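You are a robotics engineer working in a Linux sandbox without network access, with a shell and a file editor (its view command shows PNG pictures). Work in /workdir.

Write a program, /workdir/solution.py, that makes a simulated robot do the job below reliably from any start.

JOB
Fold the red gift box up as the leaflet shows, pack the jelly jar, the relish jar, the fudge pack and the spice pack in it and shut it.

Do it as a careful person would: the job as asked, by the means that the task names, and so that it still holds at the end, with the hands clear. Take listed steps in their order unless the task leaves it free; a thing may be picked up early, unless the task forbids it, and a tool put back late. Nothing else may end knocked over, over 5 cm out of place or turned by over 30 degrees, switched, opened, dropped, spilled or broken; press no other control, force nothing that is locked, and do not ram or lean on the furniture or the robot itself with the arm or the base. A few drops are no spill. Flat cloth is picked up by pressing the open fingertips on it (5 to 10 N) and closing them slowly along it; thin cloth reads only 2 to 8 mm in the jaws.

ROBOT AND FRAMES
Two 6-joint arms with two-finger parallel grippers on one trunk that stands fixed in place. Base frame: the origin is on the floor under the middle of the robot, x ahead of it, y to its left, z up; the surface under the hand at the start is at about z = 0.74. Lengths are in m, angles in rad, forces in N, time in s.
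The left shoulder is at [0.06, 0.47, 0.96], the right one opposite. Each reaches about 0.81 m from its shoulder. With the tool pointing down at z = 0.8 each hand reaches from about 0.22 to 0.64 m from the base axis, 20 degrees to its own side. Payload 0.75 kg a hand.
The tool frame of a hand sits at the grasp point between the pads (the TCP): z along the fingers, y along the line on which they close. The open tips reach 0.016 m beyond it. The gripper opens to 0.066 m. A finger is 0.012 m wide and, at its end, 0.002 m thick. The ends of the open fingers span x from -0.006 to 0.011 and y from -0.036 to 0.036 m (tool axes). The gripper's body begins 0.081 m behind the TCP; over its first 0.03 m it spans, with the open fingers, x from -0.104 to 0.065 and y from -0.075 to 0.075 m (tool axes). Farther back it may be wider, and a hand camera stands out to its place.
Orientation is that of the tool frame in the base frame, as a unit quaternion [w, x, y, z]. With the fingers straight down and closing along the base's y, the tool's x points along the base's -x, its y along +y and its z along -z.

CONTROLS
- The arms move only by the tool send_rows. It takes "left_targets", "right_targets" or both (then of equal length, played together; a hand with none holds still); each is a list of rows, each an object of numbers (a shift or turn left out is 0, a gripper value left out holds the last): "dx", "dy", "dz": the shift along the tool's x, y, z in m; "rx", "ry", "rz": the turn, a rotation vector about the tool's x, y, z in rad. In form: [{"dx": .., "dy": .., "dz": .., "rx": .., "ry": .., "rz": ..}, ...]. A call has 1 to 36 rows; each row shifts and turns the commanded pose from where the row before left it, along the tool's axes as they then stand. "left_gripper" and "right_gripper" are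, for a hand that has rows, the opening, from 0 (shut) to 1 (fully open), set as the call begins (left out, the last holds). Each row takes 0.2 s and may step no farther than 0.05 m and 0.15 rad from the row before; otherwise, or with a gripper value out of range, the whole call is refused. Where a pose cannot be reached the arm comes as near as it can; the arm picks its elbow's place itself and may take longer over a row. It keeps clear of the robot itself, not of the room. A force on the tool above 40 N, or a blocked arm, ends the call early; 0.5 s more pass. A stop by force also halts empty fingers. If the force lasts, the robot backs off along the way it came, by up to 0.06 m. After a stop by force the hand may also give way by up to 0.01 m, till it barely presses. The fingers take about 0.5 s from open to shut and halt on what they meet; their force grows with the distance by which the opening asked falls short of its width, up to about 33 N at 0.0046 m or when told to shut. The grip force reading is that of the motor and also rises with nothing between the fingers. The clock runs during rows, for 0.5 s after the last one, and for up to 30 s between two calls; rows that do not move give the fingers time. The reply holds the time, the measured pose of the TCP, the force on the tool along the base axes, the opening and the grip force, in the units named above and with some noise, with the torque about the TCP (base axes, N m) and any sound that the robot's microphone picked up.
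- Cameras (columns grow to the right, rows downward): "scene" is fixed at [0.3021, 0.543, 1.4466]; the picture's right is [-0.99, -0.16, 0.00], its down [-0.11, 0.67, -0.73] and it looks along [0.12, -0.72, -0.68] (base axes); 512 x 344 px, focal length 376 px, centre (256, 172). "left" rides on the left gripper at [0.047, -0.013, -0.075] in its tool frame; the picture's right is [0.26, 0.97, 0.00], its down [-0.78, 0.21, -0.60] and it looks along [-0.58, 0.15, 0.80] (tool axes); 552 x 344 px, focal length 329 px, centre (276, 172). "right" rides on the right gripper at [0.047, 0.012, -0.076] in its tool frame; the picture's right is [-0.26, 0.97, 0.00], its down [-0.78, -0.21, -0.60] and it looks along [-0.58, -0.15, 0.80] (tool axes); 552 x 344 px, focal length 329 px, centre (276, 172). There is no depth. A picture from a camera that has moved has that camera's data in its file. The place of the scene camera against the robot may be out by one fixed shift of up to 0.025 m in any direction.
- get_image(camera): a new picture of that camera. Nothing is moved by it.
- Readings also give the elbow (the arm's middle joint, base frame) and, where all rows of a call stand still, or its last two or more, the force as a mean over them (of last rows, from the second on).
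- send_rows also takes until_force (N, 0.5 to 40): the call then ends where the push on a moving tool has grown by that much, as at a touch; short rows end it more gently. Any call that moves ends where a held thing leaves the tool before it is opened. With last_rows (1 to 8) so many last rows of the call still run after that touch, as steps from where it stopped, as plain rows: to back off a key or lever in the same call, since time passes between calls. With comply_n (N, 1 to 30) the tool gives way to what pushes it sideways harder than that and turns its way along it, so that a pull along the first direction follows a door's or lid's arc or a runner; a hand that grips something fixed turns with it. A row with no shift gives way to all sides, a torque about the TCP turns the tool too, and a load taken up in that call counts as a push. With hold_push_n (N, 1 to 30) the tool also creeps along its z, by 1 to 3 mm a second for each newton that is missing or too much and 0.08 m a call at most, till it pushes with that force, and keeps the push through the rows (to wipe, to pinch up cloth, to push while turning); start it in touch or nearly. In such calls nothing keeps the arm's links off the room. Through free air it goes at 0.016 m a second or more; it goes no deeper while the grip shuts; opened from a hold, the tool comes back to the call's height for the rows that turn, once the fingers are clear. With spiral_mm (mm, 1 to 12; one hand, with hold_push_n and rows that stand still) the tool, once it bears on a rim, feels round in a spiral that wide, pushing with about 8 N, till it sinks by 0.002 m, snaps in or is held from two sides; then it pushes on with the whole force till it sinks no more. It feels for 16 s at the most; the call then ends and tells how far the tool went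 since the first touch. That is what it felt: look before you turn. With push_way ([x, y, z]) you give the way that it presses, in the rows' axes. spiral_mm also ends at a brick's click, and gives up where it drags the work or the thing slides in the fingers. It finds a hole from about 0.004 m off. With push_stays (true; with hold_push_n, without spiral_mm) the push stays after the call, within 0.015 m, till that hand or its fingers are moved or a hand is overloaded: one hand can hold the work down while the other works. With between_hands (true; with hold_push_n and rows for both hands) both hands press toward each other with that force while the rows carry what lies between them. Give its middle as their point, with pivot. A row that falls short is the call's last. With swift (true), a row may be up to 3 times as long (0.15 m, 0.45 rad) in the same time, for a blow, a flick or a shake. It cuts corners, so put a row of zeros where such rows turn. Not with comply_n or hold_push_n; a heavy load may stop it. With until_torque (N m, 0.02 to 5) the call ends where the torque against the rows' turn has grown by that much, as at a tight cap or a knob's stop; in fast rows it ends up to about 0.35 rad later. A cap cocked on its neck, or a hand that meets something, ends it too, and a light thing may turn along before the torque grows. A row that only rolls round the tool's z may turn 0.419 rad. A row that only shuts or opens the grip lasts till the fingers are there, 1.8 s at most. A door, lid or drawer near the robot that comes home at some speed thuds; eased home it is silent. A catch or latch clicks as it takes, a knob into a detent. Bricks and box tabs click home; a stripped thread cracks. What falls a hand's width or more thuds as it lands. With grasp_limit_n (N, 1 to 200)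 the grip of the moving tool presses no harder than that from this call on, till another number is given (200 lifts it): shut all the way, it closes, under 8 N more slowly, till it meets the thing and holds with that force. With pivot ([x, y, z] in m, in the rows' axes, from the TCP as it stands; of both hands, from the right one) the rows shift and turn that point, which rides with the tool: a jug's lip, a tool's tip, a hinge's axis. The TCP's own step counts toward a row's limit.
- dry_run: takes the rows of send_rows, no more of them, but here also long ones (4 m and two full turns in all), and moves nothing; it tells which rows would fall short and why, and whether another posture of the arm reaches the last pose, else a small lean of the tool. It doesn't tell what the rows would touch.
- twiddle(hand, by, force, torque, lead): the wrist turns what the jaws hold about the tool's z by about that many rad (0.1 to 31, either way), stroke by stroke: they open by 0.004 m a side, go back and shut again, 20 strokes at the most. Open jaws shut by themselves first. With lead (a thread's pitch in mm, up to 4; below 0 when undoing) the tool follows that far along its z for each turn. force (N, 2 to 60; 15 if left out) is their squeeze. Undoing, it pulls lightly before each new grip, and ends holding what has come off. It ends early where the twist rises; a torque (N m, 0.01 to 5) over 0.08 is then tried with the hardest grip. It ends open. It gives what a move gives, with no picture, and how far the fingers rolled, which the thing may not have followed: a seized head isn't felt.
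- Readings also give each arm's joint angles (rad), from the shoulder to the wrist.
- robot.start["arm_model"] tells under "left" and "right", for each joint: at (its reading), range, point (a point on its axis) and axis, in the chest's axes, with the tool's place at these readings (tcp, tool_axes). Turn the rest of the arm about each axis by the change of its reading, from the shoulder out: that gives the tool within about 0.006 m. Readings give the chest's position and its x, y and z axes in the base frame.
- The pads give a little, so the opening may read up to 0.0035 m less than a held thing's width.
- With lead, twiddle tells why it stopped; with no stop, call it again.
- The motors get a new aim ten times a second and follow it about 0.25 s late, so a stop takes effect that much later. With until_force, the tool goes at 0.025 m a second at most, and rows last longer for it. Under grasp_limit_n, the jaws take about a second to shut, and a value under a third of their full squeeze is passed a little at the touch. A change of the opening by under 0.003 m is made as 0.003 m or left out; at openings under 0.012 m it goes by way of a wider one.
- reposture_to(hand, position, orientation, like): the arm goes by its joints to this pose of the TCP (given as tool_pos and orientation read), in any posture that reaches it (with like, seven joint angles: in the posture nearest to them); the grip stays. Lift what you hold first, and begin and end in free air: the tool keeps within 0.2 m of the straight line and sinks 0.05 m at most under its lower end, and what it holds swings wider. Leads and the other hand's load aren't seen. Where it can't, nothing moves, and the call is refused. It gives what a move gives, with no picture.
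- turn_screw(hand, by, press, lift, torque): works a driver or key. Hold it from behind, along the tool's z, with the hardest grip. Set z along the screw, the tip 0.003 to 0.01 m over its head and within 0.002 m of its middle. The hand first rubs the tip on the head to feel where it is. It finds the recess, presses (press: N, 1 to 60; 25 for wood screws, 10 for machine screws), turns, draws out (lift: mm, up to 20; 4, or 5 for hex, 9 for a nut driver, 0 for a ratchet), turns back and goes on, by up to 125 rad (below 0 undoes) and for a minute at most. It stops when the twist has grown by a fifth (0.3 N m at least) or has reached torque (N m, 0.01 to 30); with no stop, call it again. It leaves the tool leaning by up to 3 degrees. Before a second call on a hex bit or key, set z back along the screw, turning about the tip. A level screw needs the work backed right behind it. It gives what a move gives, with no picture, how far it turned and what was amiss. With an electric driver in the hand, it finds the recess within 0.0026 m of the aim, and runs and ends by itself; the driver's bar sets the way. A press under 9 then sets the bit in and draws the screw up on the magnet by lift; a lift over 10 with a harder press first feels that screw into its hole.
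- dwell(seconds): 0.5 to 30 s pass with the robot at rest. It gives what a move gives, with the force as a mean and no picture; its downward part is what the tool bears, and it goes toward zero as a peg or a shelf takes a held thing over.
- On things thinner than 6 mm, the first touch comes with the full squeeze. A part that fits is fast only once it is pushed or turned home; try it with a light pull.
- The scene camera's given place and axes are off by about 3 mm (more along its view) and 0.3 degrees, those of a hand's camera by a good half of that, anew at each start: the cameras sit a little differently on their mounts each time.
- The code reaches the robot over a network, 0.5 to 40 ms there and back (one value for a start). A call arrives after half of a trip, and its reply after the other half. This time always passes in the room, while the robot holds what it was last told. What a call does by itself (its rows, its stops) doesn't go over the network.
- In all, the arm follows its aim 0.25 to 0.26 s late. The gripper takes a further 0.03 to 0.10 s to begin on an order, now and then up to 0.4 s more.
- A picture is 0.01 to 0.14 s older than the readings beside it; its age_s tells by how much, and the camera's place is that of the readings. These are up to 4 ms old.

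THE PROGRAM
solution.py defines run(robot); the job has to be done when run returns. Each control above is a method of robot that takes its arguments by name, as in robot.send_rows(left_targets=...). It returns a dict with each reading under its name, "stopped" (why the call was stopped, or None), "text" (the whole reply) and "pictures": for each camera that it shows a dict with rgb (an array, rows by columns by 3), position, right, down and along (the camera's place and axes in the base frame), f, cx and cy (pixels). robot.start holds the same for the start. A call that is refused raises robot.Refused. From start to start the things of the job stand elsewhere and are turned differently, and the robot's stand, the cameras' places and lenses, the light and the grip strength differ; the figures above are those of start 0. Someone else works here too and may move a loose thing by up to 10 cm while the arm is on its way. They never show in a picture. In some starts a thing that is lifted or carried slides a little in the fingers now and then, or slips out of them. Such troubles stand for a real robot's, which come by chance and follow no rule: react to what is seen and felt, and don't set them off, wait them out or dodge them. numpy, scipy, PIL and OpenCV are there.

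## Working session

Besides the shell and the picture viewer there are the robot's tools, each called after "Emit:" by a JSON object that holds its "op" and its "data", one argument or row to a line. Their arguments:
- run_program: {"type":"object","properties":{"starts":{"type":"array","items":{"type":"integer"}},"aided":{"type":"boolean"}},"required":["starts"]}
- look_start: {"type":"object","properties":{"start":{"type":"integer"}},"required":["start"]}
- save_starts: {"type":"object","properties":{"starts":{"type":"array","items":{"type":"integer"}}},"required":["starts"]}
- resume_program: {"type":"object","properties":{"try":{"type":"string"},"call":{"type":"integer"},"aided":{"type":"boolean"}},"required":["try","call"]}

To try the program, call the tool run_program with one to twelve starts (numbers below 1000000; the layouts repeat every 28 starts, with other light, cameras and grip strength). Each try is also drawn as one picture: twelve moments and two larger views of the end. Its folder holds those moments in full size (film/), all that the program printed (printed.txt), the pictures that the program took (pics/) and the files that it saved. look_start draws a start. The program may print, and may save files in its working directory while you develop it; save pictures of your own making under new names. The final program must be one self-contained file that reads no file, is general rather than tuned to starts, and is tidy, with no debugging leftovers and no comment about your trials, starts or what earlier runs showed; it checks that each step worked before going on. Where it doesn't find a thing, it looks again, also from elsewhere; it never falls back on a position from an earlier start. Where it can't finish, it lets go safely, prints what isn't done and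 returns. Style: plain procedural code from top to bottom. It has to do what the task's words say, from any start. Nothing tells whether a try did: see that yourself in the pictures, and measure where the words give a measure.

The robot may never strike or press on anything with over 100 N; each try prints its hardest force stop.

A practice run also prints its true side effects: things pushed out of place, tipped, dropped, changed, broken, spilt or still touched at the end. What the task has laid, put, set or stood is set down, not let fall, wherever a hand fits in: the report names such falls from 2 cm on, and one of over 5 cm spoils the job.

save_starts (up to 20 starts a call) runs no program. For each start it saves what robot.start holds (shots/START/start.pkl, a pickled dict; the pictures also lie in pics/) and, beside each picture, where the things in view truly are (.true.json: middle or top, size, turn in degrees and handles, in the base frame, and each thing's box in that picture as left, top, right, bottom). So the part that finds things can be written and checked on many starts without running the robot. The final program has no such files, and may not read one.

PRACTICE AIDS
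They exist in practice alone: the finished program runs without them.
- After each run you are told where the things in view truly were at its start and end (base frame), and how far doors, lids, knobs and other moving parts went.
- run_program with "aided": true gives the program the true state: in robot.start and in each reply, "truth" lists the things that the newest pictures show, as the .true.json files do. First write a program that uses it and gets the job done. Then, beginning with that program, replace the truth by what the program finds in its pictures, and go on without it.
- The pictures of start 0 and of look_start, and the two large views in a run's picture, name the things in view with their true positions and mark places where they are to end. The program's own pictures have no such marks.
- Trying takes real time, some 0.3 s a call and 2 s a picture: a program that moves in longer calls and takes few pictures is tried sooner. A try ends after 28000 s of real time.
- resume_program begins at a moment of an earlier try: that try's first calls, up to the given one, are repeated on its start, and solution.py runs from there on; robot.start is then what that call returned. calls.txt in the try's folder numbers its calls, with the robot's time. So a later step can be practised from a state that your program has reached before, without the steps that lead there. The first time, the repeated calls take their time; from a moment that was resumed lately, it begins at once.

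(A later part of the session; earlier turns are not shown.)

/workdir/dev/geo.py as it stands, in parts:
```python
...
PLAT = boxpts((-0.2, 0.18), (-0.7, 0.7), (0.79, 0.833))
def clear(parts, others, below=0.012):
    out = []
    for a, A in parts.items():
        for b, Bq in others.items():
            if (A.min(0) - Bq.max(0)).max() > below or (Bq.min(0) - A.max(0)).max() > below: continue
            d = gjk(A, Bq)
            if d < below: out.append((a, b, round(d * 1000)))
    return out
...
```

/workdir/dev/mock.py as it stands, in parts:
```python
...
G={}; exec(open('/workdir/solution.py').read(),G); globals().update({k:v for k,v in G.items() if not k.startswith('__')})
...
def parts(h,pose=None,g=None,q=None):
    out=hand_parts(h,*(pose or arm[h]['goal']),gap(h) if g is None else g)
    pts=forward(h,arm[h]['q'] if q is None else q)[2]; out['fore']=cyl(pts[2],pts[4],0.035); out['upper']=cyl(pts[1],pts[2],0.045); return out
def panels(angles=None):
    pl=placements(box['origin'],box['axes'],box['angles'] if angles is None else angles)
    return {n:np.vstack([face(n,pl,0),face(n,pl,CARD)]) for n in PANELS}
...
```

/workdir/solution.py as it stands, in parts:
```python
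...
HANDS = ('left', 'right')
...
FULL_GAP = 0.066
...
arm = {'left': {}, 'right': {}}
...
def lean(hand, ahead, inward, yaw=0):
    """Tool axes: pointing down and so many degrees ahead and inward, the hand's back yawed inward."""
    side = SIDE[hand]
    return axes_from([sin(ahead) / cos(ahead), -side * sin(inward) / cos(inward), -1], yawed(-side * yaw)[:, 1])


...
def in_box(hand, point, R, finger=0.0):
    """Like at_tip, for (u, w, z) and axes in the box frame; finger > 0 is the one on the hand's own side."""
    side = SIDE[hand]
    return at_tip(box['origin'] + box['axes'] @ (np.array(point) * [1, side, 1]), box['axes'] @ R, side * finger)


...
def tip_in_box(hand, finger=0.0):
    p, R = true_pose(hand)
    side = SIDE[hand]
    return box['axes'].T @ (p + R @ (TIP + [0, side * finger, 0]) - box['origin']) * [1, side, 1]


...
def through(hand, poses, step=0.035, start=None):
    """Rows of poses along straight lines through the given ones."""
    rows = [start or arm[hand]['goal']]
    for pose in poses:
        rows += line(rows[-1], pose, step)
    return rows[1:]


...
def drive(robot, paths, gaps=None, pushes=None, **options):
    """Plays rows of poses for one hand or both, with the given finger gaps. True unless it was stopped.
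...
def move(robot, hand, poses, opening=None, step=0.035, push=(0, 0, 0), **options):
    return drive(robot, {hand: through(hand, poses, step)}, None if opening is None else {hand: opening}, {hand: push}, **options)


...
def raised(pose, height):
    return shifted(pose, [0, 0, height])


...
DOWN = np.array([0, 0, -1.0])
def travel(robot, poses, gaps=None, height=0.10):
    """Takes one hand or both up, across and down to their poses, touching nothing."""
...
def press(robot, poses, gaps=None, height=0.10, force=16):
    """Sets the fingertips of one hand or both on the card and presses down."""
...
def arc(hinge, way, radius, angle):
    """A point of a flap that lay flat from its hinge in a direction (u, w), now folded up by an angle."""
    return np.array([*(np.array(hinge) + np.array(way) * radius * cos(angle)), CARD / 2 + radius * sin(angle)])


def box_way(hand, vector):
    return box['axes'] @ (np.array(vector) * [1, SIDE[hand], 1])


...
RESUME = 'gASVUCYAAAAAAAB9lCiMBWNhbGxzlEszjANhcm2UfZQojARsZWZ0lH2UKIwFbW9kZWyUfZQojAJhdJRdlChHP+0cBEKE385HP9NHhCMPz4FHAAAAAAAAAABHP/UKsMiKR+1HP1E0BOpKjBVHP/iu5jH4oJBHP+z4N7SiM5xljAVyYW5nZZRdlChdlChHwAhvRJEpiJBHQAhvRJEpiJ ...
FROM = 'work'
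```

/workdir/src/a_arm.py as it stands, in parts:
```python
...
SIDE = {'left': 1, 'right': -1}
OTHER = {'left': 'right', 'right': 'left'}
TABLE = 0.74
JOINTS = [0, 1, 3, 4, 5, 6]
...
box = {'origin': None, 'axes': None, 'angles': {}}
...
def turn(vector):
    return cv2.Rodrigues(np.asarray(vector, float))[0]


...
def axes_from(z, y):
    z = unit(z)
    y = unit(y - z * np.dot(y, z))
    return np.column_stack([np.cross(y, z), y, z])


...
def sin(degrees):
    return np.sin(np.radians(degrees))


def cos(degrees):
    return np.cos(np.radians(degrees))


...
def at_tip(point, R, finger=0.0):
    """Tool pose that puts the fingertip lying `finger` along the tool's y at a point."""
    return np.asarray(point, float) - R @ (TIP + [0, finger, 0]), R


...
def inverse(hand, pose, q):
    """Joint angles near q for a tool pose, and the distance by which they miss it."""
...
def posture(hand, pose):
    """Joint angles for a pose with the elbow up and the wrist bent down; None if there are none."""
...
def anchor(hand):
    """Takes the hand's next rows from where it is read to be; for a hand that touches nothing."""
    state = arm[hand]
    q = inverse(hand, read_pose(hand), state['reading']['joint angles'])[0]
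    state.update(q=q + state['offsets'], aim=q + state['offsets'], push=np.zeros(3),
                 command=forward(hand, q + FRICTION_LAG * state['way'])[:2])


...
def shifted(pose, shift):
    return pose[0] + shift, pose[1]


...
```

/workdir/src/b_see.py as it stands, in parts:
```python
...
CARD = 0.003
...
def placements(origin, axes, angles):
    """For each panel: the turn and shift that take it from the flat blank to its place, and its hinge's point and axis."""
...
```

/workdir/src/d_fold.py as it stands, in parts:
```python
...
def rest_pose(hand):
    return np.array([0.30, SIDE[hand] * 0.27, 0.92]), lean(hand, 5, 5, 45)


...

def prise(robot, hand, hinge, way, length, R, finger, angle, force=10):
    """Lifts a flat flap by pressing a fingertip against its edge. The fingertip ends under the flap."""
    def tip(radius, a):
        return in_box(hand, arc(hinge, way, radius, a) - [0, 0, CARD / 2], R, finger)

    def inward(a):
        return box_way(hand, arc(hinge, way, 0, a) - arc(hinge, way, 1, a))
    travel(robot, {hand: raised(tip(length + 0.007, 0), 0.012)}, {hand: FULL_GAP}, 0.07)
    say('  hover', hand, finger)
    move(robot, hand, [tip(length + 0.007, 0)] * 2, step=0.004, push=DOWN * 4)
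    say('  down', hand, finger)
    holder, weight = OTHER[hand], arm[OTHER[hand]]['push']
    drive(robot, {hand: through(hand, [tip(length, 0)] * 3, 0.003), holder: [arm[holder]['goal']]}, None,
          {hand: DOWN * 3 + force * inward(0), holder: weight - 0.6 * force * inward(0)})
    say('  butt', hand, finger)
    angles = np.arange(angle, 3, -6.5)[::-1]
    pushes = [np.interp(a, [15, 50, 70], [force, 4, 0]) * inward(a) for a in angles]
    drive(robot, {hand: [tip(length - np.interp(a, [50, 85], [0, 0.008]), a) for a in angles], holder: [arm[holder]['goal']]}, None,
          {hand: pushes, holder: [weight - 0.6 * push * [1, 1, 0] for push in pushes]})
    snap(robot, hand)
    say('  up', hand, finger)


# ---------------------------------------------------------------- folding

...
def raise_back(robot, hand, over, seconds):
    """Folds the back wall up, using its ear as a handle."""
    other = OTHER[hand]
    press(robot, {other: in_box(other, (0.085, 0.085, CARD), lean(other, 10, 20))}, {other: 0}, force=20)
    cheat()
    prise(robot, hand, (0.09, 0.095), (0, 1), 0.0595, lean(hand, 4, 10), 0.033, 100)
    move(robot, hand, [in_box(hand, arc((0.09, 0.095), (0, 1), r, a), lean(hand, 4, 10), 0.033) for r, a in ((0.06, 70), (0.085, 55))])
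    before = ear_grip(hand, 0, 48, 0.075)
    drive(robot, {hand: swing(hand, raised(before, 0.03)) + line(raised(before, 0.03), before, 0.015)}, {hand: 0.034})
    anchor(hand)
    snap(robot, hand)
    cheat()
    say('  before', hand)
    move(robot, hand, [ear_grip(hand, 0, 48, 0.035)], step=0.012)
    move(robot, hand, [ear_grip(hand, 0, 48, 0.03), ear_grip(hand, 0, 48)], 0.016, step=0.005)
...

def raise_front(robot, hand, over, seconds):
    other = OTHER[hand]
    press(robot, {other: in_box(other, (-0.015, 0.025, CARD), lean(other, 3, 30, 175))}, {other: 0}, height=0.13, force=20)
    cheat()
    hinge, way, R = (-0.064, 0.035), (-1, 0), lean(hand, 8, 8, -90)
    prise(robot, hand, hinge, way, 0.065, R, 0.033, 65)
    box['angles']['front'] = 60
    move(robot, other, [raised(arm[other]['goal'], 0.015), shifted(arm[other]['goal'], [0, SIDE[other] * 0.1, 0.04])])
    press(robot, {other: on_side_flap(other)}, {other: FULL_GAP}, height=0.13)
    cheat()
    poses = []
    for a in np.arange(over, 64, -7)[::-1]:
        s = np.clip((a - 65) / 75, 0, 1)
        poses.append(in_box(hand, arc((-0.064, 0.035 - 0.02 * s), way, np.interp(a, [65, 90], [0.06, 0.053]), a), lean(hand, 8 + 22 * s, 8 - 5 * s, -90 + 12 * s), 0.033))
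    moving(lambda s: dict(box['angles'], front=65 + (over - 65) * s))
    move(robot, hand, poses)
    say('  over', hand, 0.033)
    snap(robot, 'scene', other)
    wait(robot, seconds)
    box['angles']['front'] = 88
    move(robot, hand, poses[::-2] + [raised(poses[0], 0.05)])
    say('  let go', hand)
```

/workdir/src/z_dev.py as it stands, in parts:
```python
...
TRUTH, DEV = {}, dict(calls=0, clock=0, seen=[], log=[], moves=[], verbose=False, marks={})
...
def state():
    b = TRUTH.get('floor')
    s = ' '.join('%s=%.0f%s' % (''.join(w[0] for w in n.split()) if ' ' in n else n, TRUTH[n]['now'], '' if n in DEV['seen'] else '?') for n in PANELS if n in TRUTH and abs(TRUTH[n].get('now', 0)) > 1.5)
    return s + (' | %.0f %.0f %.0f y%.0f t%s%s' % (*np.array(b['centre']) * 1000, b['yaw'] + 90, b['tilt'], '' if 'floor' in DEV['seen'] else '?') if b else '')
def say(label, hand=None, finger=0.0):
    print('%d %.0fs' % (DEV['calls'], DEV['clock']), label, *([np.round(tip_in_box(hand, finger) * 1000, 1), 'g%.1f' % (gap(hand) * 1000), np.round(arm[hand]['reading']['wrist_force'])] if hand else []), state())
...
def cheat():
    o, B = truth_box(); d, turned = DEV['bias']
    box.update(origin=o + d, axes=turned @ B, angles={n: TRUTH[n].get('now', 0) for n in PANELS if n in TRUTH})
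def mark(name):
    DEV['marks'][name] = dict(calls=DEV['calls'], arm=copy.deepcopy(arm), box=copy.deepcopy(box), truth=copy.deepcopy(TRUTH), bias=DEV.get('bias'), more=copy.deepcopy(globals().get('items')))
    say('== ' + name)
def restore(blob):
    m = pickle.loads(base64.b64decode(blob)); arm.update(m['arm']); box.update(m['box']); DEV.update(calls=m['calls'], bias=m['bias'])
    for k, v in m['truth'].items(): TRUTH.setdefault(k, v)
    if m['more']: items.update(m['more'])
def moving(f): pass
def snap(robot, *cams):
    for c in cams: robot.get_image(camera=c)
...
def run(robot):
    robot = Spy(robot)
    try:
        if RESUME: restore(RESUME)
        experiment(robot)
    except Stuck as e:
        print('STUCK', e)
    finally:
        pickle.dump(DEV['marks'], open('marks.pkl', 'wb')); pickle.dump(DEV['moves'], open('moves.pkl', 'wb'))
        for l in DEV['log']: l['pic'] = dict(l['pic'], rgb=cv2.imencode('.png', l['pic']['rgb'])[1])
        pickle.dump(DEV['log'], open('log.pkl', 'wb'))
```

```bash
cd /workdir; cat dev/geo.py; cat > /tmp/t2.py <<'EOF'
exec(open('/workdir/dev/mock.py').read())
def grip(hand, end, wall, ear, droop=33, inset=0.022, u=0.105):
    side, way = SIDE[hand], 1 if end=='back' else -1
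    name=f'{hand} {end} ear'
    R, shift = placements(box['origin'], box['axes'], {end: wall, name: ear})[name][:2]
    return at_tip(R @ [way*u, side * (0.095 + inset), CARD / 2] + shift, R @ axes_from([-way*sin(droop), -side * cos(droop), 0], [0, 0, way*side]))
for hand in ('left','right'):
  for x in (0.44,0.47):
    box['origin']=np.array([x,0,TABLE]); q=None
    print(hand,x)
    for wall,ear in zip([0, 30, 60, 90, 120, 150], [48, 43, 28, 6, -16, -33]):
        pose=grip(hand,'front',wall,ear)
        q=posture(hand,pose) if q is None else inverse(hand,pose,q)[0]
        if q is None: print('none'); continue
        miss=inverse(hand,pose,q)[1]
        P=parts(hand,pose,0.002,q); body={k:v for k,v in P.items() if k[:2] not in('f+','f-')}
        print(wall,np.round(q[JOINTS],2),round(miss,3),'table',round(min(v[:,2].min() for v in body.values())-TABLE,3),clear(P,{'plat':PLAT},0.02),clear(body,panels({'back':83,'front':wall,hand+' front ear':ear}),0.012))
EOF
python3 /tmp/t2.py
```

```text
from scipy.spatial import ConvexHull
from PIL import Image
def boxpts(x, y, z): return np.array([[a, b, c] for a in x for b in y for c in z], float)
def cyl(a, b, r, n=10):
    f = frame(b - a, [0.3, 0.5, 0.81]); t = np.arange(n) * 2 * np.pi / n
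    ring = r * (np.outer(np.cos(t), f[:, 0]) + np.outer(np.sin(t), f[:, 1]))
    return np.vstack([a + ring, b + ring])
FING = np.array([[-1, 0, 16], [8.6, 0, 16], [-1, 1, 16], [8.6, 1, 16], [-17, 18, -24], [18, 18, -24], [-27, 6, -50], [23, 6, -44], [-27, 26, -50], [23, 25, -44],
                   [-30, 7, -60], [28, 7, -56], [-30, 27, -60], [28, 27, -56], [-30, 7, -75], [28, 7, -75], [-30, 27, -75], [28, 27, -75]]) / 1000
def hand_parts(h, p, R, gap, q=None):
    s = 1 if h == 'left' else -1
    L = {'f+': FING + [0, gap / 2, 0], 'f-': (FING + [0, gap / 2, 0]) * [1, -1, 1], 'rail': boxpts((-.03, .03), (-.078, .078), (-.075, -.11)),
         'cam': boxpts((.03, .066), (-s * .013 - .014, -s * .013 + .014), (-.074, -.103)), 'block': boxpts((-.11, -.03), (-.025, .025), (-.098, -.15)),
         'wrist': boxpts((-.032, .032), (-.036, .036), (-.11, -.22))}
    out = {k: v @ R.T + p for k, v in L.items()}
    if q is not None:
        pts = fk(MODEL[h], q)[2]; out['fore'] = cyl(pts[3], pts[5], 0.035); out['upper'] = cyl(pts[1], pts[3], 0.045)
    return out
def panel_parts(o, B, ang):
    F = panel_frames(ang); out = {}
    for n in NAMES:
        p = outline(n); P = np.vstack([np.c_[p, np.full(len(p), z)] for z in (0, CARD)])
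        out[n] = (P @ F[n][0].T + F[n][1]) @ B.T + o
    return out
def gjk(A, Bq, it=40):
    """distance between hulls (Frank-Wolfe style); 0 when they overlap"""
    from scipy.optimize import nnls
    D = (A[:, None] - Bq[None]).reshape(-1, 3)
    w, _ = nnls(np.vstack([D.T, np.full(len(D), 10.)]), np.r_[0, 0, 0, 10.], maxiter=2000)
    return np.linalg.norm(w @ D)
PLAT = boxpts((-0.2, 0.18), (-0.7, 0.7), (0.79, 0.833))
def clear(parts, others, below=0.012):
    out = []
    for a, A in parts.items():
        for b, Bq in others.items():
            if (A.min(0) - Bq.max(0)).max() > below or (Bq.min(0) - A.max(0)).max() > below: continue
            d = gjk(A, Bq)
            if d < below: out.append((a, b, round(d * 1000)))
    return out
def draw(groups, eye, at, size=(520, 400), f=700):
    C = frame(np.array(at) - eye, [0, 0, -1]); im = np.full((size[1], size[0], 3), 235, np.uint8); zb = np.full(im.shape[:2], 0.0)
    X, Y = np.meshgrid(np.arange(size[0]), np.arange(size[1]))
    for parts, col in groups:
        for P in parts.values():
            H = ConvexHull(P, qhull_options='QJ'); Q = (P - eye) @ C; px = Q[:, :2] / Q[:, 2:] * f + np.array(size) / 2
            for s, e in zip(H.simplices, H.equations):
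                if e[:3] @ eye + e[3] < 0 or Q[s, 2].min() < 0.02: continue
                A = np.c_[px[s], np.ones(3)]
                if abs(np.linalg.det(A)) < 1: continue
                k = np.linalg.solve(A, 1 / Q[s, 2]); m = np.zeros(im.shape[:2], np.uint8); cv2.fillConvexPoly(m, np.int32(px[s]), 1)
                iy, ix = np.nonzero(m); iz = np.minimum(k[0] * ix + k[1] * iy + k[2], (1 / Q[s, 2]).max()); v = iz > zb[iy, ix]
                zb[iy[v], ix[v]] = iz[v]; im[iy[v], ix[v]] = np.array(col) * (0.62 + 0.38 * (e[:3] @ unit([-0.4, -0.3, 0.85])))
    return im
left 0.44
none
30 [ 0.73  0.47  2.15  1.85  0.35 -0.58] 0.0 table 0.052 [] []
60 [0.54 0.58 1.99 1.44 0.74 0.16] 0.0 table 0.039 [] []
90 [0.47 0.67 1.97 1.57 0.9  0.62] 0.0 table 0.009 [] []
120 [0.48 0.66 1.93 1.51 0.85 1.33] 0.0 table 0.021 [] []
150 [0.47 0.74 1.68 1.12 0.96 2.27] 0.0 table 0.031 [] []
left 0.47
none
30 [ 0.67  0.51  2.06  1.65  0.37 -0.42] 0.0 table 0.052 [] []
60 [0.5  0.63 1.88 1.35 0.77 0.24] 0.0 table 0.039 [] []
90 [0.44 0.71 1.85 1.48 0.92 0.71] 0.0 table 0.009 [] []
120 [0.44 0.71 1.81 1.42 0.88 1.42] 0.0 table 0.021 [] []
150 [0.45 0.8  1.55 1.06 1.01 2.34] 0.0 table 0.031 [] []
right 0.44
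none
30 [ 0.73  0.47  2.15  1.85  0.35 -0.58] 0.0 table 0.052 [] []
60 [0.54 0.58 1.99 1.44 0.74 0.16] 0.0 table 0.039 [] []
90 [0.47 0.67 1.97 1.57 0.9  0.62] 0.0 table 0.009 [] []
120 [0.48 0.66 1.93 1.51 0.85 1.33] 0.0 table 0.021 [] []
150 [0.48 0.74 1.68 1.12 0.96 2.27] 0.0 table 0.031 [] []
right 0.47
none
30 [ 0.67  0.51  2.06  1.65  0.37 -0.42] 0.0 table 0.052 [] []
60 [0.5  0.63 1.88 1.35 0.77 0.24] 0.0 table 0.039 [] []
90 [0.44 0.71 1.85 1.48 0.92 0.71] 0.0 table 0.009 [] []
120 [0.44 0.71 1.81 1.42 0.87 1.42] 0.0 table 0.021 [] []
150 [0.45 0.8  1.55 1.06 1.01 2.34] 0.0 table 0.031 [] []
```

```bash
cd /workdir; cat > /tmp/t2.py <<'EOF'
exec(open('/workdir/dev/mock.py').read())
def grip(hand, end, wall, ear, droop=33, inset=0.022, u=0.105):
    side, way = SIDE[hand], 1 if end=='back' else -1
    name=f'{hand} {end} ear'
    R, shift = placements(box['origin'], box['axes'], {end: wall, name: ear})[name][:2]
    return at_tip(R @ [way*u, side * (0.095 + inset), CARD / 2] + shift, R @ axes_from([-way*sin(droop), -side * cos(droop), 0], [0, 0, way*side]))
hand='left'
for x,y,e0 in ((0.45,0,48),(0.45,0,65),(0.45,-0.05,48),(0.5,0,48)):
    box['origin']=np.array([x,y,TABLE]); q=None
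    print(hand,x,y,e0)
    for wall in (60,45,30,20,10,0,-1):
        ear=np.interp(wall,[0, 30, 60, 90, 120, 150], [e0, e0/2+19, 28, 6, -16, -33])
        pose=grip(hand,'front',max(wall,0),ear,inset=0.022 if wall>=0 else 0.075)
        q=posture(hand,pose) if q is None else inverse(hand,pose,q)[0]
        if q is None: print('none'); continue
        miss=inverse(hand,pose,q)[1]
        P=parts(hand,pose,0.002,q); body={k:v for k,v in P.items() if k[:2] not in('f+','f-')}
        print(wall,np.round(q[JOINTS],2),round(miss,3),'table',round(min(v[:,2].min() for v in body.values())-TABLE,3),clear(P,{'plat':PLAT},0.03),clear(body,panels({'back':83,'front':wall,hand+' front ear':ear}),0.012))
EOF
python3 /tmp/t2.py
```

```text
left 0.45 0 48
60 [0.53 0.6  1.96 1.41 0.75 0.19] 0.0 table 0.039 [] []
45 [ 0.61  0.53  2.04  1.5   0.57 -0.1 ] 0.0 table 0.049 [] []
30 [ 0.71  0.48  2.12  1.78  0.36 -0.52] 0.0 table 0.052 [] []
20 [ 0.78  0.48  2.2   2.45  0.32 -1.24] 0.0 table 0.043 [] []
10 [ 0.86  0.5   2.26  3.02  0.43 -1.85] 0.0 table 0.028 [] []
0 [ 0.95  0.56  2.32  3.02  0.64 -2.18] 0.072 table 0.012 [] []
-1 [ 0.87  0.38  2.44  3.02  0.57 -2.15] 0.049 table 0.051 [] []
left 0.45 0 65
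60 [0.53 0.6  1.96 1.41 0.75 0.19] 0.0 table 0.039 [] []
45 [0.61 0.53 1.99 1.31 0.57 0.05] 0.0 table 0.056 [] []
30 [0.74 0.47 2.03 1.15 0.32 0.04] 0.0 table 0.07 [] []
20 [ 0.83  0.46  2.09  1.33  0.12 -0.19] 0.0 table 0.064 [] []
10 [ 0.93  0.46  2.14  0.82 -0.11  0.29] 0.0 table 0.055 [] []
0 [ 1.04  0.51  2.16  1.04 -0.34  0.05] 0.0 table 0.045 [] []
-1 [ 1.    0.32  2.24  1.29 -0.28 -0.24] 0.0 table 0.093 [] []
left 0.45 -0.05 48
60 [0.63 0.65 1.84 1.41 0.7  0.3 ] 0.0 table 0.039 [] []
45 [0.71 0.59 1.91 1.46 0.52 0.05] 0.0 table 0.049 [] []
30 [ 0.81  0.55  1.98  1.66  0.29 -0.31] 0.0 table 0.052 [] []
20 [ 0.88  0.54  2.05  2.47  0.23 -1.18] 0.0 table 0.043 [] []
10 [ 0.96  0.56  2.11  3.02  0.34 -1.95] 0.037 table 0.028 [] []
0 [ 1.04  0.61  2.18  3.02  0.56 -2.27] 0.105 table 0.012 [] []
-1 [ 0.98  0.44  2.31  3.02  0.51 -2.25] 0.089 table 0.051 [] []
left 0.5 0 48
60 [0.47 0.69 1.76 1.27 0.81 0.33] 0.0 table 0.039 [] []
45 [0.54 0.61 1.86 1.31 0.63 0.07] 0.0 table 0.049 [] []
30 [ 0.63  0.56  1.96  1.48  0.4  -0.28] 0.0 table 0.052 [] []
20 [ 0.69  0.54  2.05  2.07  0.31 -0.93] 0.0 table 0.043 [] []
10 [ 0.75  0.56  2.13  2.77  0.36 -1.69] 0.0 table 0.028 [] []
0 [ 0.82  0.6   2.18  3.02  0.54 -2.13] 0.033 table 0.012 [] []
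-1 [ 0.74  0.43  2.3   3.02  0.49 -2.06] 0.004 table 0.051 [] []
```

```bash
cd /workdir; cat > dev/mk.py <<'EOF'
import sys, glob, pickle, base64
# mk.py experiment.py [mark run ...]
src=''.join(open(f).read() for f in sorted(glob.glob('/workdir/src/*.py')))+'\n'+open('/workdir/dev/'+sys.argv[1]).read()
blob=None
if len(sys.argv)>2:
    ms=[]
    for pre in sys.argv[3:]:
        for d in sorted(glob.glob(f'/workdir/runs/{pre}*')):
            m=pickle.load(open(d+'/marks.pkl','rb')).get(sys.argv[2])
            if m: ms.append(m); print('resume',d.split('/')[-1],m['calls'])
    blob=base64.b64encode(pickle.dumps(ms)).decode()
open('/workdir/solution.py','w').write(src+'\nRESUME = %r\nFROM = %r\n'%(blob,sys.argv[2] if blob else None))
EOF
python3 - <<'EOF'
s=open('/workdir/src/z_dev.py').read()
s=s.replace("def restore(blob):\n    m = pickle.loads(base64.b64decode(blob));","def restore(blob, start):\n    m = min(pickle.loads(base64.b64decode(blob)), key=lambda m: sum(np.abs(np.array(m['arm'][h]['reading']['joint angles']) - start[h + '_joint angles']).sum() for h in HANDS if h + '_joint angles' in start));")
s=s.replace("restore(RESUME)","restore(RESUME, robot.start)")
open('/workdir/src/z_dev.py','w').write(s)
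EOF
cat > dev/e11.py <<'EOF'
def experiment(robot):
    hand, other = 'right', 'left'
    snap(robot, 'scene'); cheat()
    press(robot, {other: in_box(other, (0.0, 0.025, CARD), lean(other, 3, 30, 175))}, {other: 0}, height=0.13, force=17)
    weight = arm[other]['push']
    hinge, way, length, finger = (-0.064, 0.035), (-1, 0), 0.065, 0.033
    for theta in (0, 8, 18):
      for force, down in ((6, 3), (10, 3), (10, 12), (13, 3)):
        R = lean(hand, theta, 0, -90); angles = [4, 9, 12]
        cheat()
        def tip(radius, a):
            return in_box(hand, arc(hinge, way, radius, a) - [0, 0, CARD / 2], R, finger)
        def inward(a):
            return box_way(hand, arc(hinge, way, 0, a) - arc(hinge, way, 1, a))
        travel(robot, {hand: raised(tip(length + 0.006, 0), 0.012)}, {hand: FULL_GAP}, 0.02)
        move(robot, hand, [tip(length + 0.006, 0)] * 2, step=0.006, push=DOWN * 4)
        drive(robot, {hand: through(hand, [tip(length, 0)] * 3, 0.003), other: [arm[other]['goal']]}, None,
              {hand: DOWN * down + (force + 0.5 * (down - 3)) * inward(0), other: weight - 0.7 * force * inward(0)})
        t0 = tip_in_box(hand, finger) * 1000
        drive(robot, {hand: [tip(length, a) for a in angles]}, None, {hand: [force * inward(a) for a in angles]})
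        snap(robot, hand); t1 = tip_in_box(hand, finger) * 1000
        print(theta, force, down, np.round(t0, 1), np.round(t1, 1), TRUTH['front']['now'], 'rel %.1f' % (t1[2] - t0[2] - 65 * sin(TRUTH['front']['now'])), state())
        drive(robot, {hand: through(hand, [tip(length + 0.012, 13)] * 2), other: [arm[other]['goal']]}, None, {other: weight})
        snap(robot, hand)
EOF
python3 dev/mk.py e11.py work 018
```

```text
resume 018_start26 51
resume 018_start3 51
```

Emit:
{"op": "resume_program", "data": {
  "try": "018_start3",
  "call": 51,
  "aided": true
}}

```text
start 3: the program ran to its end; ended at 198 s after 87 calls; force stops 0; side effects: gift box is still touched; picture: runs/021_start3/film.png
truly, at the start (base frame, m): red gift box middle [0.305, -0.045, 0.741], turned -96.0 degrees; jelly jar middle [0.422, 0.243, 0.76], turned 3.0 degrees; red gift box inside top [0.309, -0.046, 0.743], turned -96.0 degrees; relish jar middle [0.455, -0.271, 0.76], turned 12.0 degrees; fudge pack middle [0.574, 0.194, 0.75], turned 5.0 degrees; spice pack middle [0.546, -0.253, 0.75], turned -39.0 degrees; red gift box right outer wall middle [0.291, -0.176, 0.741], turned to 0.0 degrees (shut 90.0, open 0.0); red gift box right back ear middle [0.386, -0.179, 0.741], turned to 0.0 degrees (shut 90.0, open 0.0); red gift box right wall top middle [0.287, -0.211, 0.741], turned to 0.0 degrees (shut 90.0, open 0.0); red gift box back wall middle [0.401, -0.056, 0.741], turned to -0.0 degrees (shut 90.0, open 0.0); red gift box right inner wall middle [0.283, -0.246, 0.741], turned to 0.0 degrees (shut 90.0, open 0.0); red gift box left wall top middle [0.323, 0.121, 0.741], turned to 0.0 degrees (shut 90.0, open 0.0); red gift box left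 inner wall middle [0.327, 0.156, 0.741], turned to 0.0 degrees (shut 90.0, open 0.0); red gift box left outer wall middle [0.319, 0.085, 0.741], turned to 0.0 degrees (shut 90.0, open 0.0); red gift box right front ear middle [0.197, -0.158, 0.741], turned to -0.0 degrees (shut 90.0, open 0.0); red gift box front wall middle [0.209, -0.035, 0.741], turned to 0.0 degrees (shut 90.0, open 0.0)
truly, at the end (base frame, m): red gift box middle [0.404, -0.001, 0.741], turned -86.0 degrees; jelly jar middle [0.468, 0.239, 0.762], turned -151.0 degrees; red gift box inside top [0.408, -0.001, 0.743], turned -86.0 degrees; relish jar middle [0.455, -0.271, 0.76], turned 12.0 degrees; spice pack middle [0.546, -0.253, 0.75], turned -39.0 degrees; red gift box front wall middle [0.308, -0.007, 0.741], turned to 0.0 degrees (shut 90.0, open 0.0); red gift box back wall middle [0.477, 0.004, 0.773], turned to 73.5 degrees (shut 90.0, open 0.0); red gift box right front ear middle [0.317, -0.131, 0.742], turned to 0.5 degrees (shut 90.0, open 0.0); red gift box left outer wall middle [0.396, 0.13, 0.742], turned to 0.2 degrees (shut 90.0, open 0.0); red gift box left back ear middle [0.466, 0.127, 0.772], turned to 5.6 degrees (shut 90.0, open 0.0); red gift box left front ear middle [0.301, 0.116, 0.742], turned to 1.0 degrees (shut 90.0, open 0.0); red gift box left wall top middle [0.394, 0.165, 0.742], turned to -0.1 degrees (shut 90.0, open 0.0); red gift box lid middle [0.504, 0.005, 0.864], turned to 0.1 degrees (shut 90.0, open 0.0); red gift box right outer wall middle [0.413, -0.132, 0.742], turned to 0.1 degrees (shut 90.0, open 0.0); red gift box left inner wall middle [0.391, 0.201, 0.742], turned to 0.1 degrees (shut 90.0, open 0.0); red gift box left lid wing middle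 [0.497, 0.116, 0.865], turned to 0.1 degrees (shut 90.0, open 0.0)
truly, parts that move: red gift box right outer wall turns from 90 (shut) to 0 (open) degrees: 0 at the start, 0 to 0.1 on the way, 0.1 at the end; red gift box right back ear turns from 90 (shut) to 0 (open) degrees: 0 at the start, -1.3 to 0 on the way, -1.2 at the end; red gift box right wall top turns from 90 (shut) to 0 (open) degrees: 0 at the start, -0.1 to 0 on the way, -0.1 at the end; red gift box back wall turns from 90 (shut) to 0 (open) degrees: -0 at the start, -0 to 75.2 on the way, 73.5 at the end; red gift box right inner wall turns from 90 (shut) to 0 (open) degrees: 0 at the start, 0 to 0.1 on the way, 0.1 at the end; red gift box left wall top turns from 90 (shut) to 0 (open) degrees: 0 at the start, -0.1 to 0 on the way, -0.1 at the end; red gift box left inner wall turns from 90 (shut) to 0 (open) degrees: 0 at the start, 0 to 0.1 on the way, 0.1 at the end; red gift box left outer wall turns from 90 (shut) to 0 (open) degrees: 0 at the start, 0 to 0.4 on the way, 0.2 at the end
0 6 3 [-115.7   39.8    1.1] [-107.9   43.1   10.9] 0.0 rel 9.8 back=75 lbe=6 | 401 -1 741 y1 t0
0 10 3 [-105.5   42.1    1.3] [-95.5  48.4  10.2] 0.0 rel 8.9 back=75 lbe=6 | 401 -1 741 y1 t0
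0 10 12 [-122.5   35.7    1.1] [-97.   47.2  11.1] 0.0 rel 10.0 back=75 lbe=6 | 401 -1 741 y1 t0
0 13 3 [-93.7  50.5   1.5] [-88.7  53.8  11.1] 0.0 rel 9.6 back=74 lbe=6 | 401 -1 741 y2 t0
8 6 3 [-127.4   37.9   -0.1] [-106.8   43.7   12.6] 1.2 rel 11.4 back=74 lbe=6 | 402 -2 741 y2 t0
8 10 3 [-127.    38.9   -1.5] [-127.1   39.     5. ] 6.7 rel -1.1 front=7 back=74 lbe=6 | 403 -2 741 y2 t0
8 10 12 [-128.3   37.8   -1.5] [-128.4   38.     6.6] 7.2 rel -0.0 front=7 back=74 lbe=6 | 402 -2 741 y2 t0
8 13 3 [-126.2   38.3   -1. ] [-125.9   38.3    7.2] 7.0 rel 0.3 front=7 back=74 lbe=6 | 403 -1 741 y3 t0
18 6 3 [-127.1   37.4   -0.9] [-112.9   42.5   13.1] 0.1 rel 13.9 back=74 lbe=6 | 404 -1 741 y3 t0
18 10 3 [-128.3   37.9   -1. ] [-127.8   38.2    5.7] 6.0 rel -0.1 front=6 back=74 lbe=6 | 404 -1 741 y3 t0
18 10 12 [-128.4   36.9   -0.9] [-128.4   36.8    6.5] 6.7 rel -0.1 front=7 back=74 lbe=6 | 403 -1 741 y3 t0
18 13 3 [-126.4   38.    -0.5] [-126.1   38.4    6.7] 6.4 rel -0.0 front=6 back=74 lbe=6 | 404 -1 741 y4 t0
```

```bash
cd /workdir; python3 - <<'EOF'
s=open('src/d_fold.py').read()
i=s.index('def prise('); j=s.index('# ---------------------------------------------------------------- folding')
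s=s[:i]+'''def prise(robot, hand, hinge, way, length, yaw, angle, force=12):
    """Lifts a flat flap by pressing a fingertip against its edge, while the other hand holds the box."""
    R = lean(hand, -14 * way[0], 14 * way[1], yaw)

    def tip(radius, a):
        return in_box(hand, arc(hinge, way, radius, a) - [0, 0, CARD / 2], R, 0.033)

    def inward(a):
        return box_way(hand, arc(hinge, way, 0, a) - arc(hinge, way, 1, a))
    travel(robot, {hand: raised(tip(length + 0.007, 0), 0.012)}, {hand: FULL_GAP}, 0.07)
    move(robot, hand, [tip(length + 0.007, 0)] * 2, step=0.006, push=DOWN * 4)
    holder, weight = OTHER[hand], arm[OTHER[hand]]['push']
    drive(robot, {hand: through(hand, [tip(length, 0)] * 3, 0.003), holder: [arm[holder]['goal']]}, None,
          {hand: DOWN * 7 + (force + 2) * inward(0), holder: weight - 0.6 * force * inward(0)})
    say('  butt', hand, 0.033)
    angles = np.linspace(4, angle, int(angle / 6) + 1)
    pushes = [force * np.interp(angle - a, [0, 30], [0, 1]) * np.interp(a, [30, 70], [1, 0]) * inward(a) for a in angles]
    drive(robot, {hand: [tip(length - np.interp(a, [50, 85], [0, 0.008]), a) for a in angles], holder: [arm[holder]['goal']]}, None,
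          {hand: pushes, holder: [weight - 0.6 * push * [1, 1, 0] for push in pushes]})
    snap(robot, hand)
    say('  up', hand, 0.033)


'''+s[j:]
s=s.replace("prise(robot, hand, (0.09, 0.095), (0, 1), 0.0595, lean(hand, 4, 10), 0.033, 100)","prise(robot, hand, (0.09, 0.095), (0, 1), 0.0595, 0, 100, 10)")
s=s.replace("arc((0.09, 0.095), (0, 1), r, a), lean(hand, 4, 10), 0.033)","arc((0.09, 0.095), (0, 1), r, a), lean(hand, 0, 14), 0.033)")
s=s[:s.index('def raise_front(')]+'''def raise_front(robot, hand, over):
    """Lifts the front wall and bends it past upright, so that it springs back to upright."""
    other = OTHER[hand]
    press(robot, {other: in_box(other, (0.02, 0.05, CARD), lean(other, 18, 35, -80))}, {other: 0}, height=0.13, force=17)
    snap(robot, other); cheat()
    prise(robot, hand, (-0.064, 0.025), (-1, 0), 0.065, -90, 65)
    poses = []
    for a in np.linspace(65, over, 13)[1:]:
        s = np.clip((a - 65) / 75, 0, 1)
        point = arc((-0.064, 0.025 + 0.025 * s), (-1, 0), np.interp(a, [65, 90], [0.06, 0.053]), a)
        poses.append(in_box(hand, point, lean(hand, 14 + 12 * s, 12 * s, -90), 0.02))
    moving(lambda s: dict(box['angles'], front=65 + (over - 65) * s))
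    drive(robot, {hand: poses}, {hand: 0.04}, {hand: [5 * box_way(hand, [sin(a), 0, cos(a)]) for a in np.linspace(65, over, 13)[1:]]})
    snap(robot, 'scene')
    say('  over', hand, 0.02)
    box['angles']['front'] = 84
    move(robot, hand, poses[::-2] + [raised(poses[0], 0.03)])
    travel(robot, {other: rest_pose(other)}, height=0.14)
    snap(robot, 'scene')
    say('  let go', hand)


def hold_front(robot, hand):
    """Pinches the front wall from above and presses it down, which holds the box for the other hand."""
    R, shift = placements(box['origin'], box['axes'], {'front': 84})['front'][:2]
    grip = at_tip(R @ [-0.102, SIDE[hand] * 0.047, CARD / 2] + shift, R @ axes_from([cos(30), -SIDE[hand] * sin(30), 0], [0, 0, -SIDE[hand]]))
    travel(robot, {hand: shifted(grip, -0.05 * grip[1][:, 2])}, {hand: 0.04}, 0.13)
    move(robot, hand, [grip], step=0.015)
    move(robot, hand, [grip] * 3, 0)
    move(robot, hand, [grip] * 3, push=DOWN * 10)
    say('  holds', hand)


def let_go(robot, hand):
    pose = arm[hand]['goal']
    move(robot, hand, [pose] * 2)
    move(robot, hand, [pose, pose, shifted(pose, -0.06 * pose[1][:, 2])], 0.04)
    anchor(hand)


def fold_ear(robot, hand, end, over):
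    """Sweeps an ear into the box with the shut fingers."""
    way, poses = 1 if end == 'back' else -1, []
    R, shift = placements(box['origin'], box['axes'], box['angles'])[end][:2]
    hinge = box['axes'].T @ (R @ [way * 0.094, 0, CARD / 2] + shift - box['origin'])
    for a in np.linspace(-25, over, 15):
        point = (hinge[0] - way * 0.042 * sin(a), 0.095 + 0.042 * cos(a), 0.028)
        if end == 'back':
            tilt = lean(hand, np.interp(a, [0, 70], [12, 30]), np.interp(a, [40, 110], [45, 28]), -70)
        else:
            tilt = lean(hand, np.interp(a, [30, 120], [15, 0]), np.interp(a, [0, 80], [10, 25]), -80)
        poses.append(in_box(hand, point, tilt))
    travel(robot, {hand: shifted(poses[0], -0.05 * poses[0][1][:, 2])}, {hand: 0}, 0.13)
    move(robot, hand, poses[:1], step=0.02)
    moving(lambda s: dict(box['angles'], **{f'{hand} {end} ear': max(0, -25 + (over + 25) * s + 10)}))
    move(robot, hand, poses)
    snap(robot, 'scene', OTHER[hand])
    say('  over', hand)
    box['angles'][f'{hand} {end} ear'] = 65
    back = poses[::-2][:4]
    move(robot, hand, back + [shifted(back[-1], -0.06 * back[-1][1][:, 2])])
    snap(robot, hand)
    say('  let go', hand)


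def roll_side(robot, hand):
    """Rolls a side wall up, over the ears and down inside till its tabs click."""
    prise(robot, hand, (-0.04, 0.1667), (0, 1), 0.0668, 0, 60, 9)
    pose = arm[hand]['goal']
    move(robot, hand, [shifted(pose, box_way(hand, [0, 0.02, 0])), shifted(pose, box_way(hand, [0, 0.085, 0]))])
    snap(robot, hand, 'scene')
    say('  lifted', hand)
    mark(hand + ' lifted')
    curl(robot, hand)


def curl(robot, hand):
    def straddle(w, z, tilt, opening):
        return in_box(hand, (-0.005, w, z), turn([0, np.radians(-28), 0]) @ lean(hand, 0, tilt), -opening / 2)
    drive(robot, {hand: through(hand, [straddle(0.255, 0.04, 20, 0), straddle(0.245, 0.008, 30, 0)], 0.02)}, {hand: 0})
    for points in ([(0.215, 0.012), (0.185, 0.028)], [(0.15, 0.045), (0.12, 0.058)], [(0.103, 0.066)]):
        move(robot, hand, [straddle(w, z, 30, 0) for w, z in points], step=0.012)
        snap(robot, 'scene')
        say('  up', hand)
    move(robot, hand, [straddle(0.103, 0.066, 30, FULL_GAP)] * 2, FULL_GAP)
    for w, z in ((0.085, 0.085), (0.062, 0.085)):
        move(robot, hand, [straddle(w, z, 30, FULL_GAP)], step=0.008)
        snap(robot, 'scene')
        say('  over', hand, -0.033)
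    for down, tilt in ((0, 25), (20, 16), (40, 8), (60, 3), (75, 0)):
        w, z = 0.0915 - 0.047 * cos(down) - 0.0015 * sin(down), 0.0665 - 0.047 * sin(down) + 0.0015 * cos(down)
        opening = min(FULL_GAP, (0.1 - w) / cos(tilt))
        move(robot, hand, [straddle(w, z, tilt, opening)], opening, step=0.008)
        snap(robot, 'scene')
        say('  down %d' % down, hand, -opening / 2)
    move(robot, hand, [straddle(0.09, 0.021, 0, 0.01)] * 3, 0)
    snap(robot, 'scene', hand)
    say('  pinched', hand)
    box['angles'].update({hand + name: 90 for name in (' outer', ' top', ' inner', ' front ear', ' back ear')})
    let_go(robot, hand)
    snap(robot, 'scene', hand)
    say('  let go', hand)
'''
open('src/d_fold.py','w').write(s)
EOF
cat > dev/e12.py <<'EOF'
def experiment(robot):
    snap(robot, 'scene'); cheat()
    fold(robot)
def fold(robot):
    stages = ['work', 'front', 'left ears', 'right ears', 'right lifted', 'right', 'left lifted', 'left']
    at = stages.index(FROM or 'work')
    if at < 1:
        raise_front(robot, 'right', 152); cheat(); mark('front')
    if at < 2:
        hold_front(robot, 'right'); snap(robot, 'scene'); cheat()
        for end in ('back', 'front'): fold_ear(robot, 'left', end, 120); cheat()
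        mark('left ears')
    if at < 3:
        let_go(robot, 'right'); travel(robot, {'right': rest_pose('right')}, height=0.14); snap(robot, 'scene'); cheat()
        hold_front(robot, 'left'); snap(robot, 'scene'); cheat()
        for end in ('back', 'front'): fold_ear(robot, 'right', end, 120); cheat()
        mark('right ears')
    if at < 4: roll_side(robot, 'right')
    if at == 4: curl(robot, 'right')
    if at < 5: mark('right')
EOF
cat > /tmp/t.py <<'EOF'
exec(open('/workdir/dev/mock.py').read())
box.update(origin=np.array([0.40,0,TABLE]),angles={'back':82})
for h in HANDS: arm[h]['goal']=rest_pose(h); arm[h]['q']=posture(h,arm[h]['goal'])
G['fold'](robot)
EOF
python3 dev/mk.py e12.py; python3 /tmp/t.py
```

```text
   ? 27 rows left rail/left wing 0@25; left q5/ 23@25
   ? 6 rows left q5/ 22@1; left rail/left wing 0@0
   ? 5 rows left q5/ 22@0; left rail/left wing 0@0
16s   butt
   ? 11 rows left q5/ 22@0; left rail/left wing 0@0
18s   up
   ? unreachable right [ 0.3864 -0.0575  0.7991] 0.0056 [ 0.9997  0.6076  0.      1.6759 -0.5521  0.5158  3.0243]
21s   over
   ? 26 rows left q5/ 24@0; left rail/left front ear 4@0; left rail/left wing 2@0
29s   let go
29s front
35s   holds
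   ? 3 rows left cam/left wing 8@2
   ? unreachable left [0.4208 0.0989 0.7791] 0.0228 [ 0.7989  0.587   0.      1.9335  3.0243  0.0699 -1.0091]
   ? jump left [ 0.8253  0.599   0.      1.9064  3.0243  0.0527 -1.9537] [ 0.7989  0.587   0.      1.9335  3.0243  0.0699 -1.0091]
   ? unreachable left [0.4258 0.0841 0.7795] 0.2544 [ 0.8338  0.6134  0.      1.8821  3.0243  0.0525 -2.1657]
   ? 15 rows left cam/left wing 8@0; left q5/ 5@13; left rail/left front ear 0@13; left rail/front 5@14
45s   over
   ? jump left [ 0.7989  0.587   0.      1.9335  3.0243  0.0699 -1.0091] [ 0.8338  0.6134  0.      1.8821  3.0243  0.0525 -2.1657]
   ? 7 rows left q5/ 5@0; left rail/front 5@0; left rail/left front ear 0@0
47s   let go
54s   over
56s   let go
56s left ears
69s   holds
   ? 3 rows right cam/right wing 8@2
   ? unreachable right [ 0.4208 -0.0989  0.7791] 0.0238 [ 0.7996  0.5869  0.      1.9329  3.0243  0.0694 -1.0132]
   ? jump right [ 0.826   0.599   0.      1.9059  3.0243  0.0528 -1.9631] [ 0.7996  0.5869  0.      1.9329  3.0243  0.0694 -1.0132]
   ? unreachable right [ 0.4258 -0.0841  0.7795] 0.2561 [ 0.8347  0.6134  0.      1.8817  3.0243  0.0529 -2.1739]
   ? 15 rows right cam/right wing 8@0; right q5/ 5@13; right rail/right front ear 0@13; right rail/front 5@14
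78s   over
   ? jump right [ 0.7996  0.5869  0.      1.9329  3.0243  0.0694 -1.0132] [ 0.8347  0.6134  0.      1.8817  3.0243  0.0529 -2.1738]
   ? 7 rows right q5/ 5@0; right rail/front 5@0; right rail/right front ear 0@0
80s   let go
88s   over
90s   let go
90s right ears
96s   butt
99s   up
100s   lifted
100s right lifted
   ? 7 rows right q5/ 11@3
104s   up
   ? 7 rows right q5/ 11@6
105s   up
   ? 2 rows right q5/ 7@1
106s   up
   ? 2 rows right q5/ 15@0
   ? 4 rows right q5/ 8@3
109s   over
   ? 3 rows right q5/ 5@2
110s   over
   ? 3 rows right q5/ 3@0
111s   down 0
   ? 2 rows right q5/ 22@0
112s   down 20
113s   down 40
113s   down 60
114s   down 75
115s   pinched
117s   let go
117s right
```

```bash
cd /workdir; cat >> dev/mock.py <<'EOF'
def near(P,Q,below=0.03):
    c=clear(P,Q,below); return min([(x[2],x[0],x[1]) for x in c]+[(round(below*1000),'','')])
def judge(h,pose,g,angles,skip=(),more=(),q=None):
    """(clearance mm, what, q5, joint margin, q) of a static pose; fingers may touch the panels in skip"""
    q=posture(h,pose) if q is None else inverse(h,pose,q)[0]
    if q is None or inverse(h,pose,q)[1]>0.001: return None
    P=parts(h,pose,g,q); B=panels(angles); body={k:v for k,v in P.items() if k[:2] not in('f+','f-')}; F={k:v for k,v in P.items() if k not in body}
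    c=[near(body,B),near(F,{k:v for k,v in B.items() if k not in skip}),near(P,{'plat':PLAT}),min((round((v[:,2].min()-TABLE)*1000),k,'table') for k,v in body.items())]+[near(P,m) for m in more]
    low,high=np.array(arm[h]['model']['range']).T
    return min(c),round(q[5],2),round(np.minimum(q-low,high-q)[JOINTS].min(),2),q
EOF
cat > /tmp/t2.py <<'EOF'
exec(open('/workdir/dev/mock.py').read())
import itertools
box.update(origin=np.array([0.40,0,TABLE]))
h='left'
for a in (-25,10,45,80,120):
    res=[]
    ang={'back':84,'front':84,'left back ear':max(0,a+10)}
    pt=(0.067-0.045*sin(a),0.095+0.045*cos(a),0.028)
    for ah,inw,yaw in itertools.product((-10,0,10,20,30),(0,10,20,30,40,50),(-90,0,90,135,180,210)):
        j=judge(h,in_box(h,pt,lean(h,ah,inw,yaw)),0,ang,skip=('left back ear','back'))
        if j and j[1]>0.22 and j[2]>0.15 and j[0][0]>=8: res.append((yaw,ah,inw,j[0][0],int(j[1]*100)))
    print(a)
    for yaw in (-90,0,90,135,180,210): print('   ',yaw,' '.join('%d,%d:%d/%d'%r[1:] for r in sorted([r for r in res if r[0]==yaw],key=lambda r:-r[3])[:9]))
EOF
python3 /tmp/t2.py
```

```text
-25
    -90 -10,40:18/96 -10,30:17/99 0,50:14/85 -10,50:12/98 10,50:12/73 20,50:9/63
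    0 30,50:21/56 30,40:14/32 0,50:13/85 -10,50:12/98 10,50:12/73 20,50:10/63
    90 30,50:25/55 -10,50:23/98 20,50:23/62 0,50:22/84 10,50:22/72 30,40:18/32 20,40:8/43
    135 0,50:30/84 -10,50:26/97 30,50:16/56 0,40:15/77 10,40:12/59 -10,40:10/95
    180 30,40:20/33 30,50:17/56 0,50:13/84 20,50:13/62 -10,50:12/97 10,50:12/72
    210 0,50:25/84 30,40:24/33 10,50:21/72 20,40:20/43 -10,50:17/97 10,40:16/59 20,50:13/63 20,30:9/30
10
    -90 30,40:22/35 20,30:19/26 20,40:19/42 0,50:14/82 -10,50:12/94 10,50:12/71 10,40:10/56 20,50:9/63 0,40:8/72
    0 20,40:23/42 30,40:22/34 20,50:21/63 30,50:21/57 0,50:17/82 10,50:17/71 20,30:17/27 -10,50:16/94 20,20:10/30
    90 20,40:22/41 -10,50:21/94 0,50:21/81 10,50:21/71 20,50:21/62 30,50:21/56 20,30:17/26 10,40:15/55 10,30:11/48
    135 -10,50:21/93 0,50:21/81 30,40:19/34 30,50:17/57 -10,40:15/90 0,40:10/72
    180 20,30:23/25 20,40:23/41 30,40:22/35 10,50:21/71 20,50:19/63 20,20:18/28 0,50:17/81 30,50:17/59 -10,50:16/93
    210 0,40:23/72 0,50:22/81 10,40:22/55 20,40:22/41 30,40:22/35 -10,50:21/93 10,50:21/71 10,30:19/47 -10,40:16/90
45
    -90 10,40:22/52 20,40:22/39 0,40:14/68 0,50:14/78 -10,50:12/89 10,50:12/68 10,30:11/43 20,50:9/61 0,30:8/65
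    0 10,40:24/52 10,50:23/68 20,40:23/39 20,50:21/61 30,50:21/56 10,30:19/44 30,10:14/37 0,50:10/78
    90 20,40:22/38 0,50:21/77 10,40:21/51 10,50:21/67 20,50:21/60 0,40:18/68 -10,50:13/89 30,10:9/38
    135 30,10:23/37 30,0:21/59 30,50:15/57 -10,50:12/89 0,50:9/77
    180 10,40:24/51 20,40:23/38 30,0:23/57 10,50:22/68 30,10:22/36 20,50:19/61 0,50:17/77 20,20:17/25 30,50:17/59
    210 -10,40:23/84 0,50:22/78 20,40:22/39 -10,50:21/89 10,50:21/68 10,40:16/51 0,40:15/67 30,10:15/36 -10,30:13/86
80
    -90 0,50:14/74 -10,50:12/86 10,50:12/65 20,0:12/71 20,10:11/48 20,40:11/35 20,20:9/26 20,50:9/57
    0 10,50:20/64 0,50:19/74 20,50:18/56 0,40:15/65 10,40:14/48 20,40:12/35 30,10:12/42 30,0:10/64
    90 20,50:19/56 10,50:15/64 0,50:12/74 20,0:12/73 20,10:11/50 30,0:11/65 30,10:11/42 -10,50:10/85 20,20:9/28
    135 20,10:18/49 20,0:17/72 20,20:17/27 20,50:16/56 30,0:14/64 30,10:12/42
    180 0,40:24/63 0,50:24/73 20,0:23/71 20,10:23/48 20,40:23/34 30,0:23/63 10,40:22/47 20,20:22/26 30,10:22/41
    210 20,0:21/71 20,10:21/48 20,20:20/26 20,40:18/35 30,10:17/41 10,50:16/64 20,50:13/57 30,0:11/63 0,50:8/74
120
    -90 
    0 30,0:9/71 30,10:8/48
    90 30,0:8/71
    135 20,10:13/56 20,0:12/80 20,20:11/34 30,0:8/71
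    180 30,0:23/70 30,10:22/47 30,20:22/24 20,0:21/79 20,10:18/55 0,50:16/71 20,20:15/33 10,50:11/60 20,50:10/53
    210 30,20:19/24 20,0:16/79 20,10:16/55 30,10:16/47 20,20:14/32 20,40:10/31 30,0:8/70
```

```bash
cd /workdir; cat > /tmp/t2.py <<'EOF'
exec(open('/workdir/dev/mock.py').read())
import itertools
box.update(origin=np.array([0.40,0,TABLE]))
h='left'; W=[]
for a in (10,65,100,125,152):
    s=np.clip((a-65)/75,0,1)
    pose=in_box('right',arc((-0.064,0.025+0.025*s),(-1,0),np.interp(a,[65,90],[0.06,0.053]),a),lean('right',14+10*s,4*s,-90+12*s),0.02)
    j=judge('right',pose,0.04,{'back':84,'front':a},skip=('front',)); print(a,j[:3])
    W.append(parts('right',pose,0.04,j[3]))
res=[]
for u,w,ah,inw,yaw in itertools.product((0.005,0.02),(0.05,0.075),(0,10,20),(20,30,42),(-90,-60,150,180,210)):
    pose=in_box(h,(u,w,CARD),lean(h,ah,inw,yaw))
    j=judge(h,pose,0,{'back':84,'front':125},skip=('floor',))
    if not j or j[1]<0.25 or j[2]<0.1 or j[0][0]<8: continue
    j=judge(h,pose,0,{'back':84,'front':152},skip=('floor',),more=W); j2=judge(h,pose,0,{'back':84,'front':90},skip=('floor',))
    res.append((min(j[0],j2[0]),u,w,ah,inw,yaw,j[1],j[2]))
for r in sorted(res,reverse=True)[:12]: print(r)
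EOF
python3 /tmp/t2.py
```

```text
10 ((16, 'rail', 'plat'), np.float64(0.84), np.float64(0.11))
65 ((30, '', ''), np.float64(0.96), np.float64(0.23))
100 ((30, '', ''), np.float64(0.86), np.float64(0.31))
125 ((30, '', ''), np.float64(0.78), np.float64(0.34))
152 ((23, 'f-', 'floor'), np.float64(0.7), np.float64(0.34))
```

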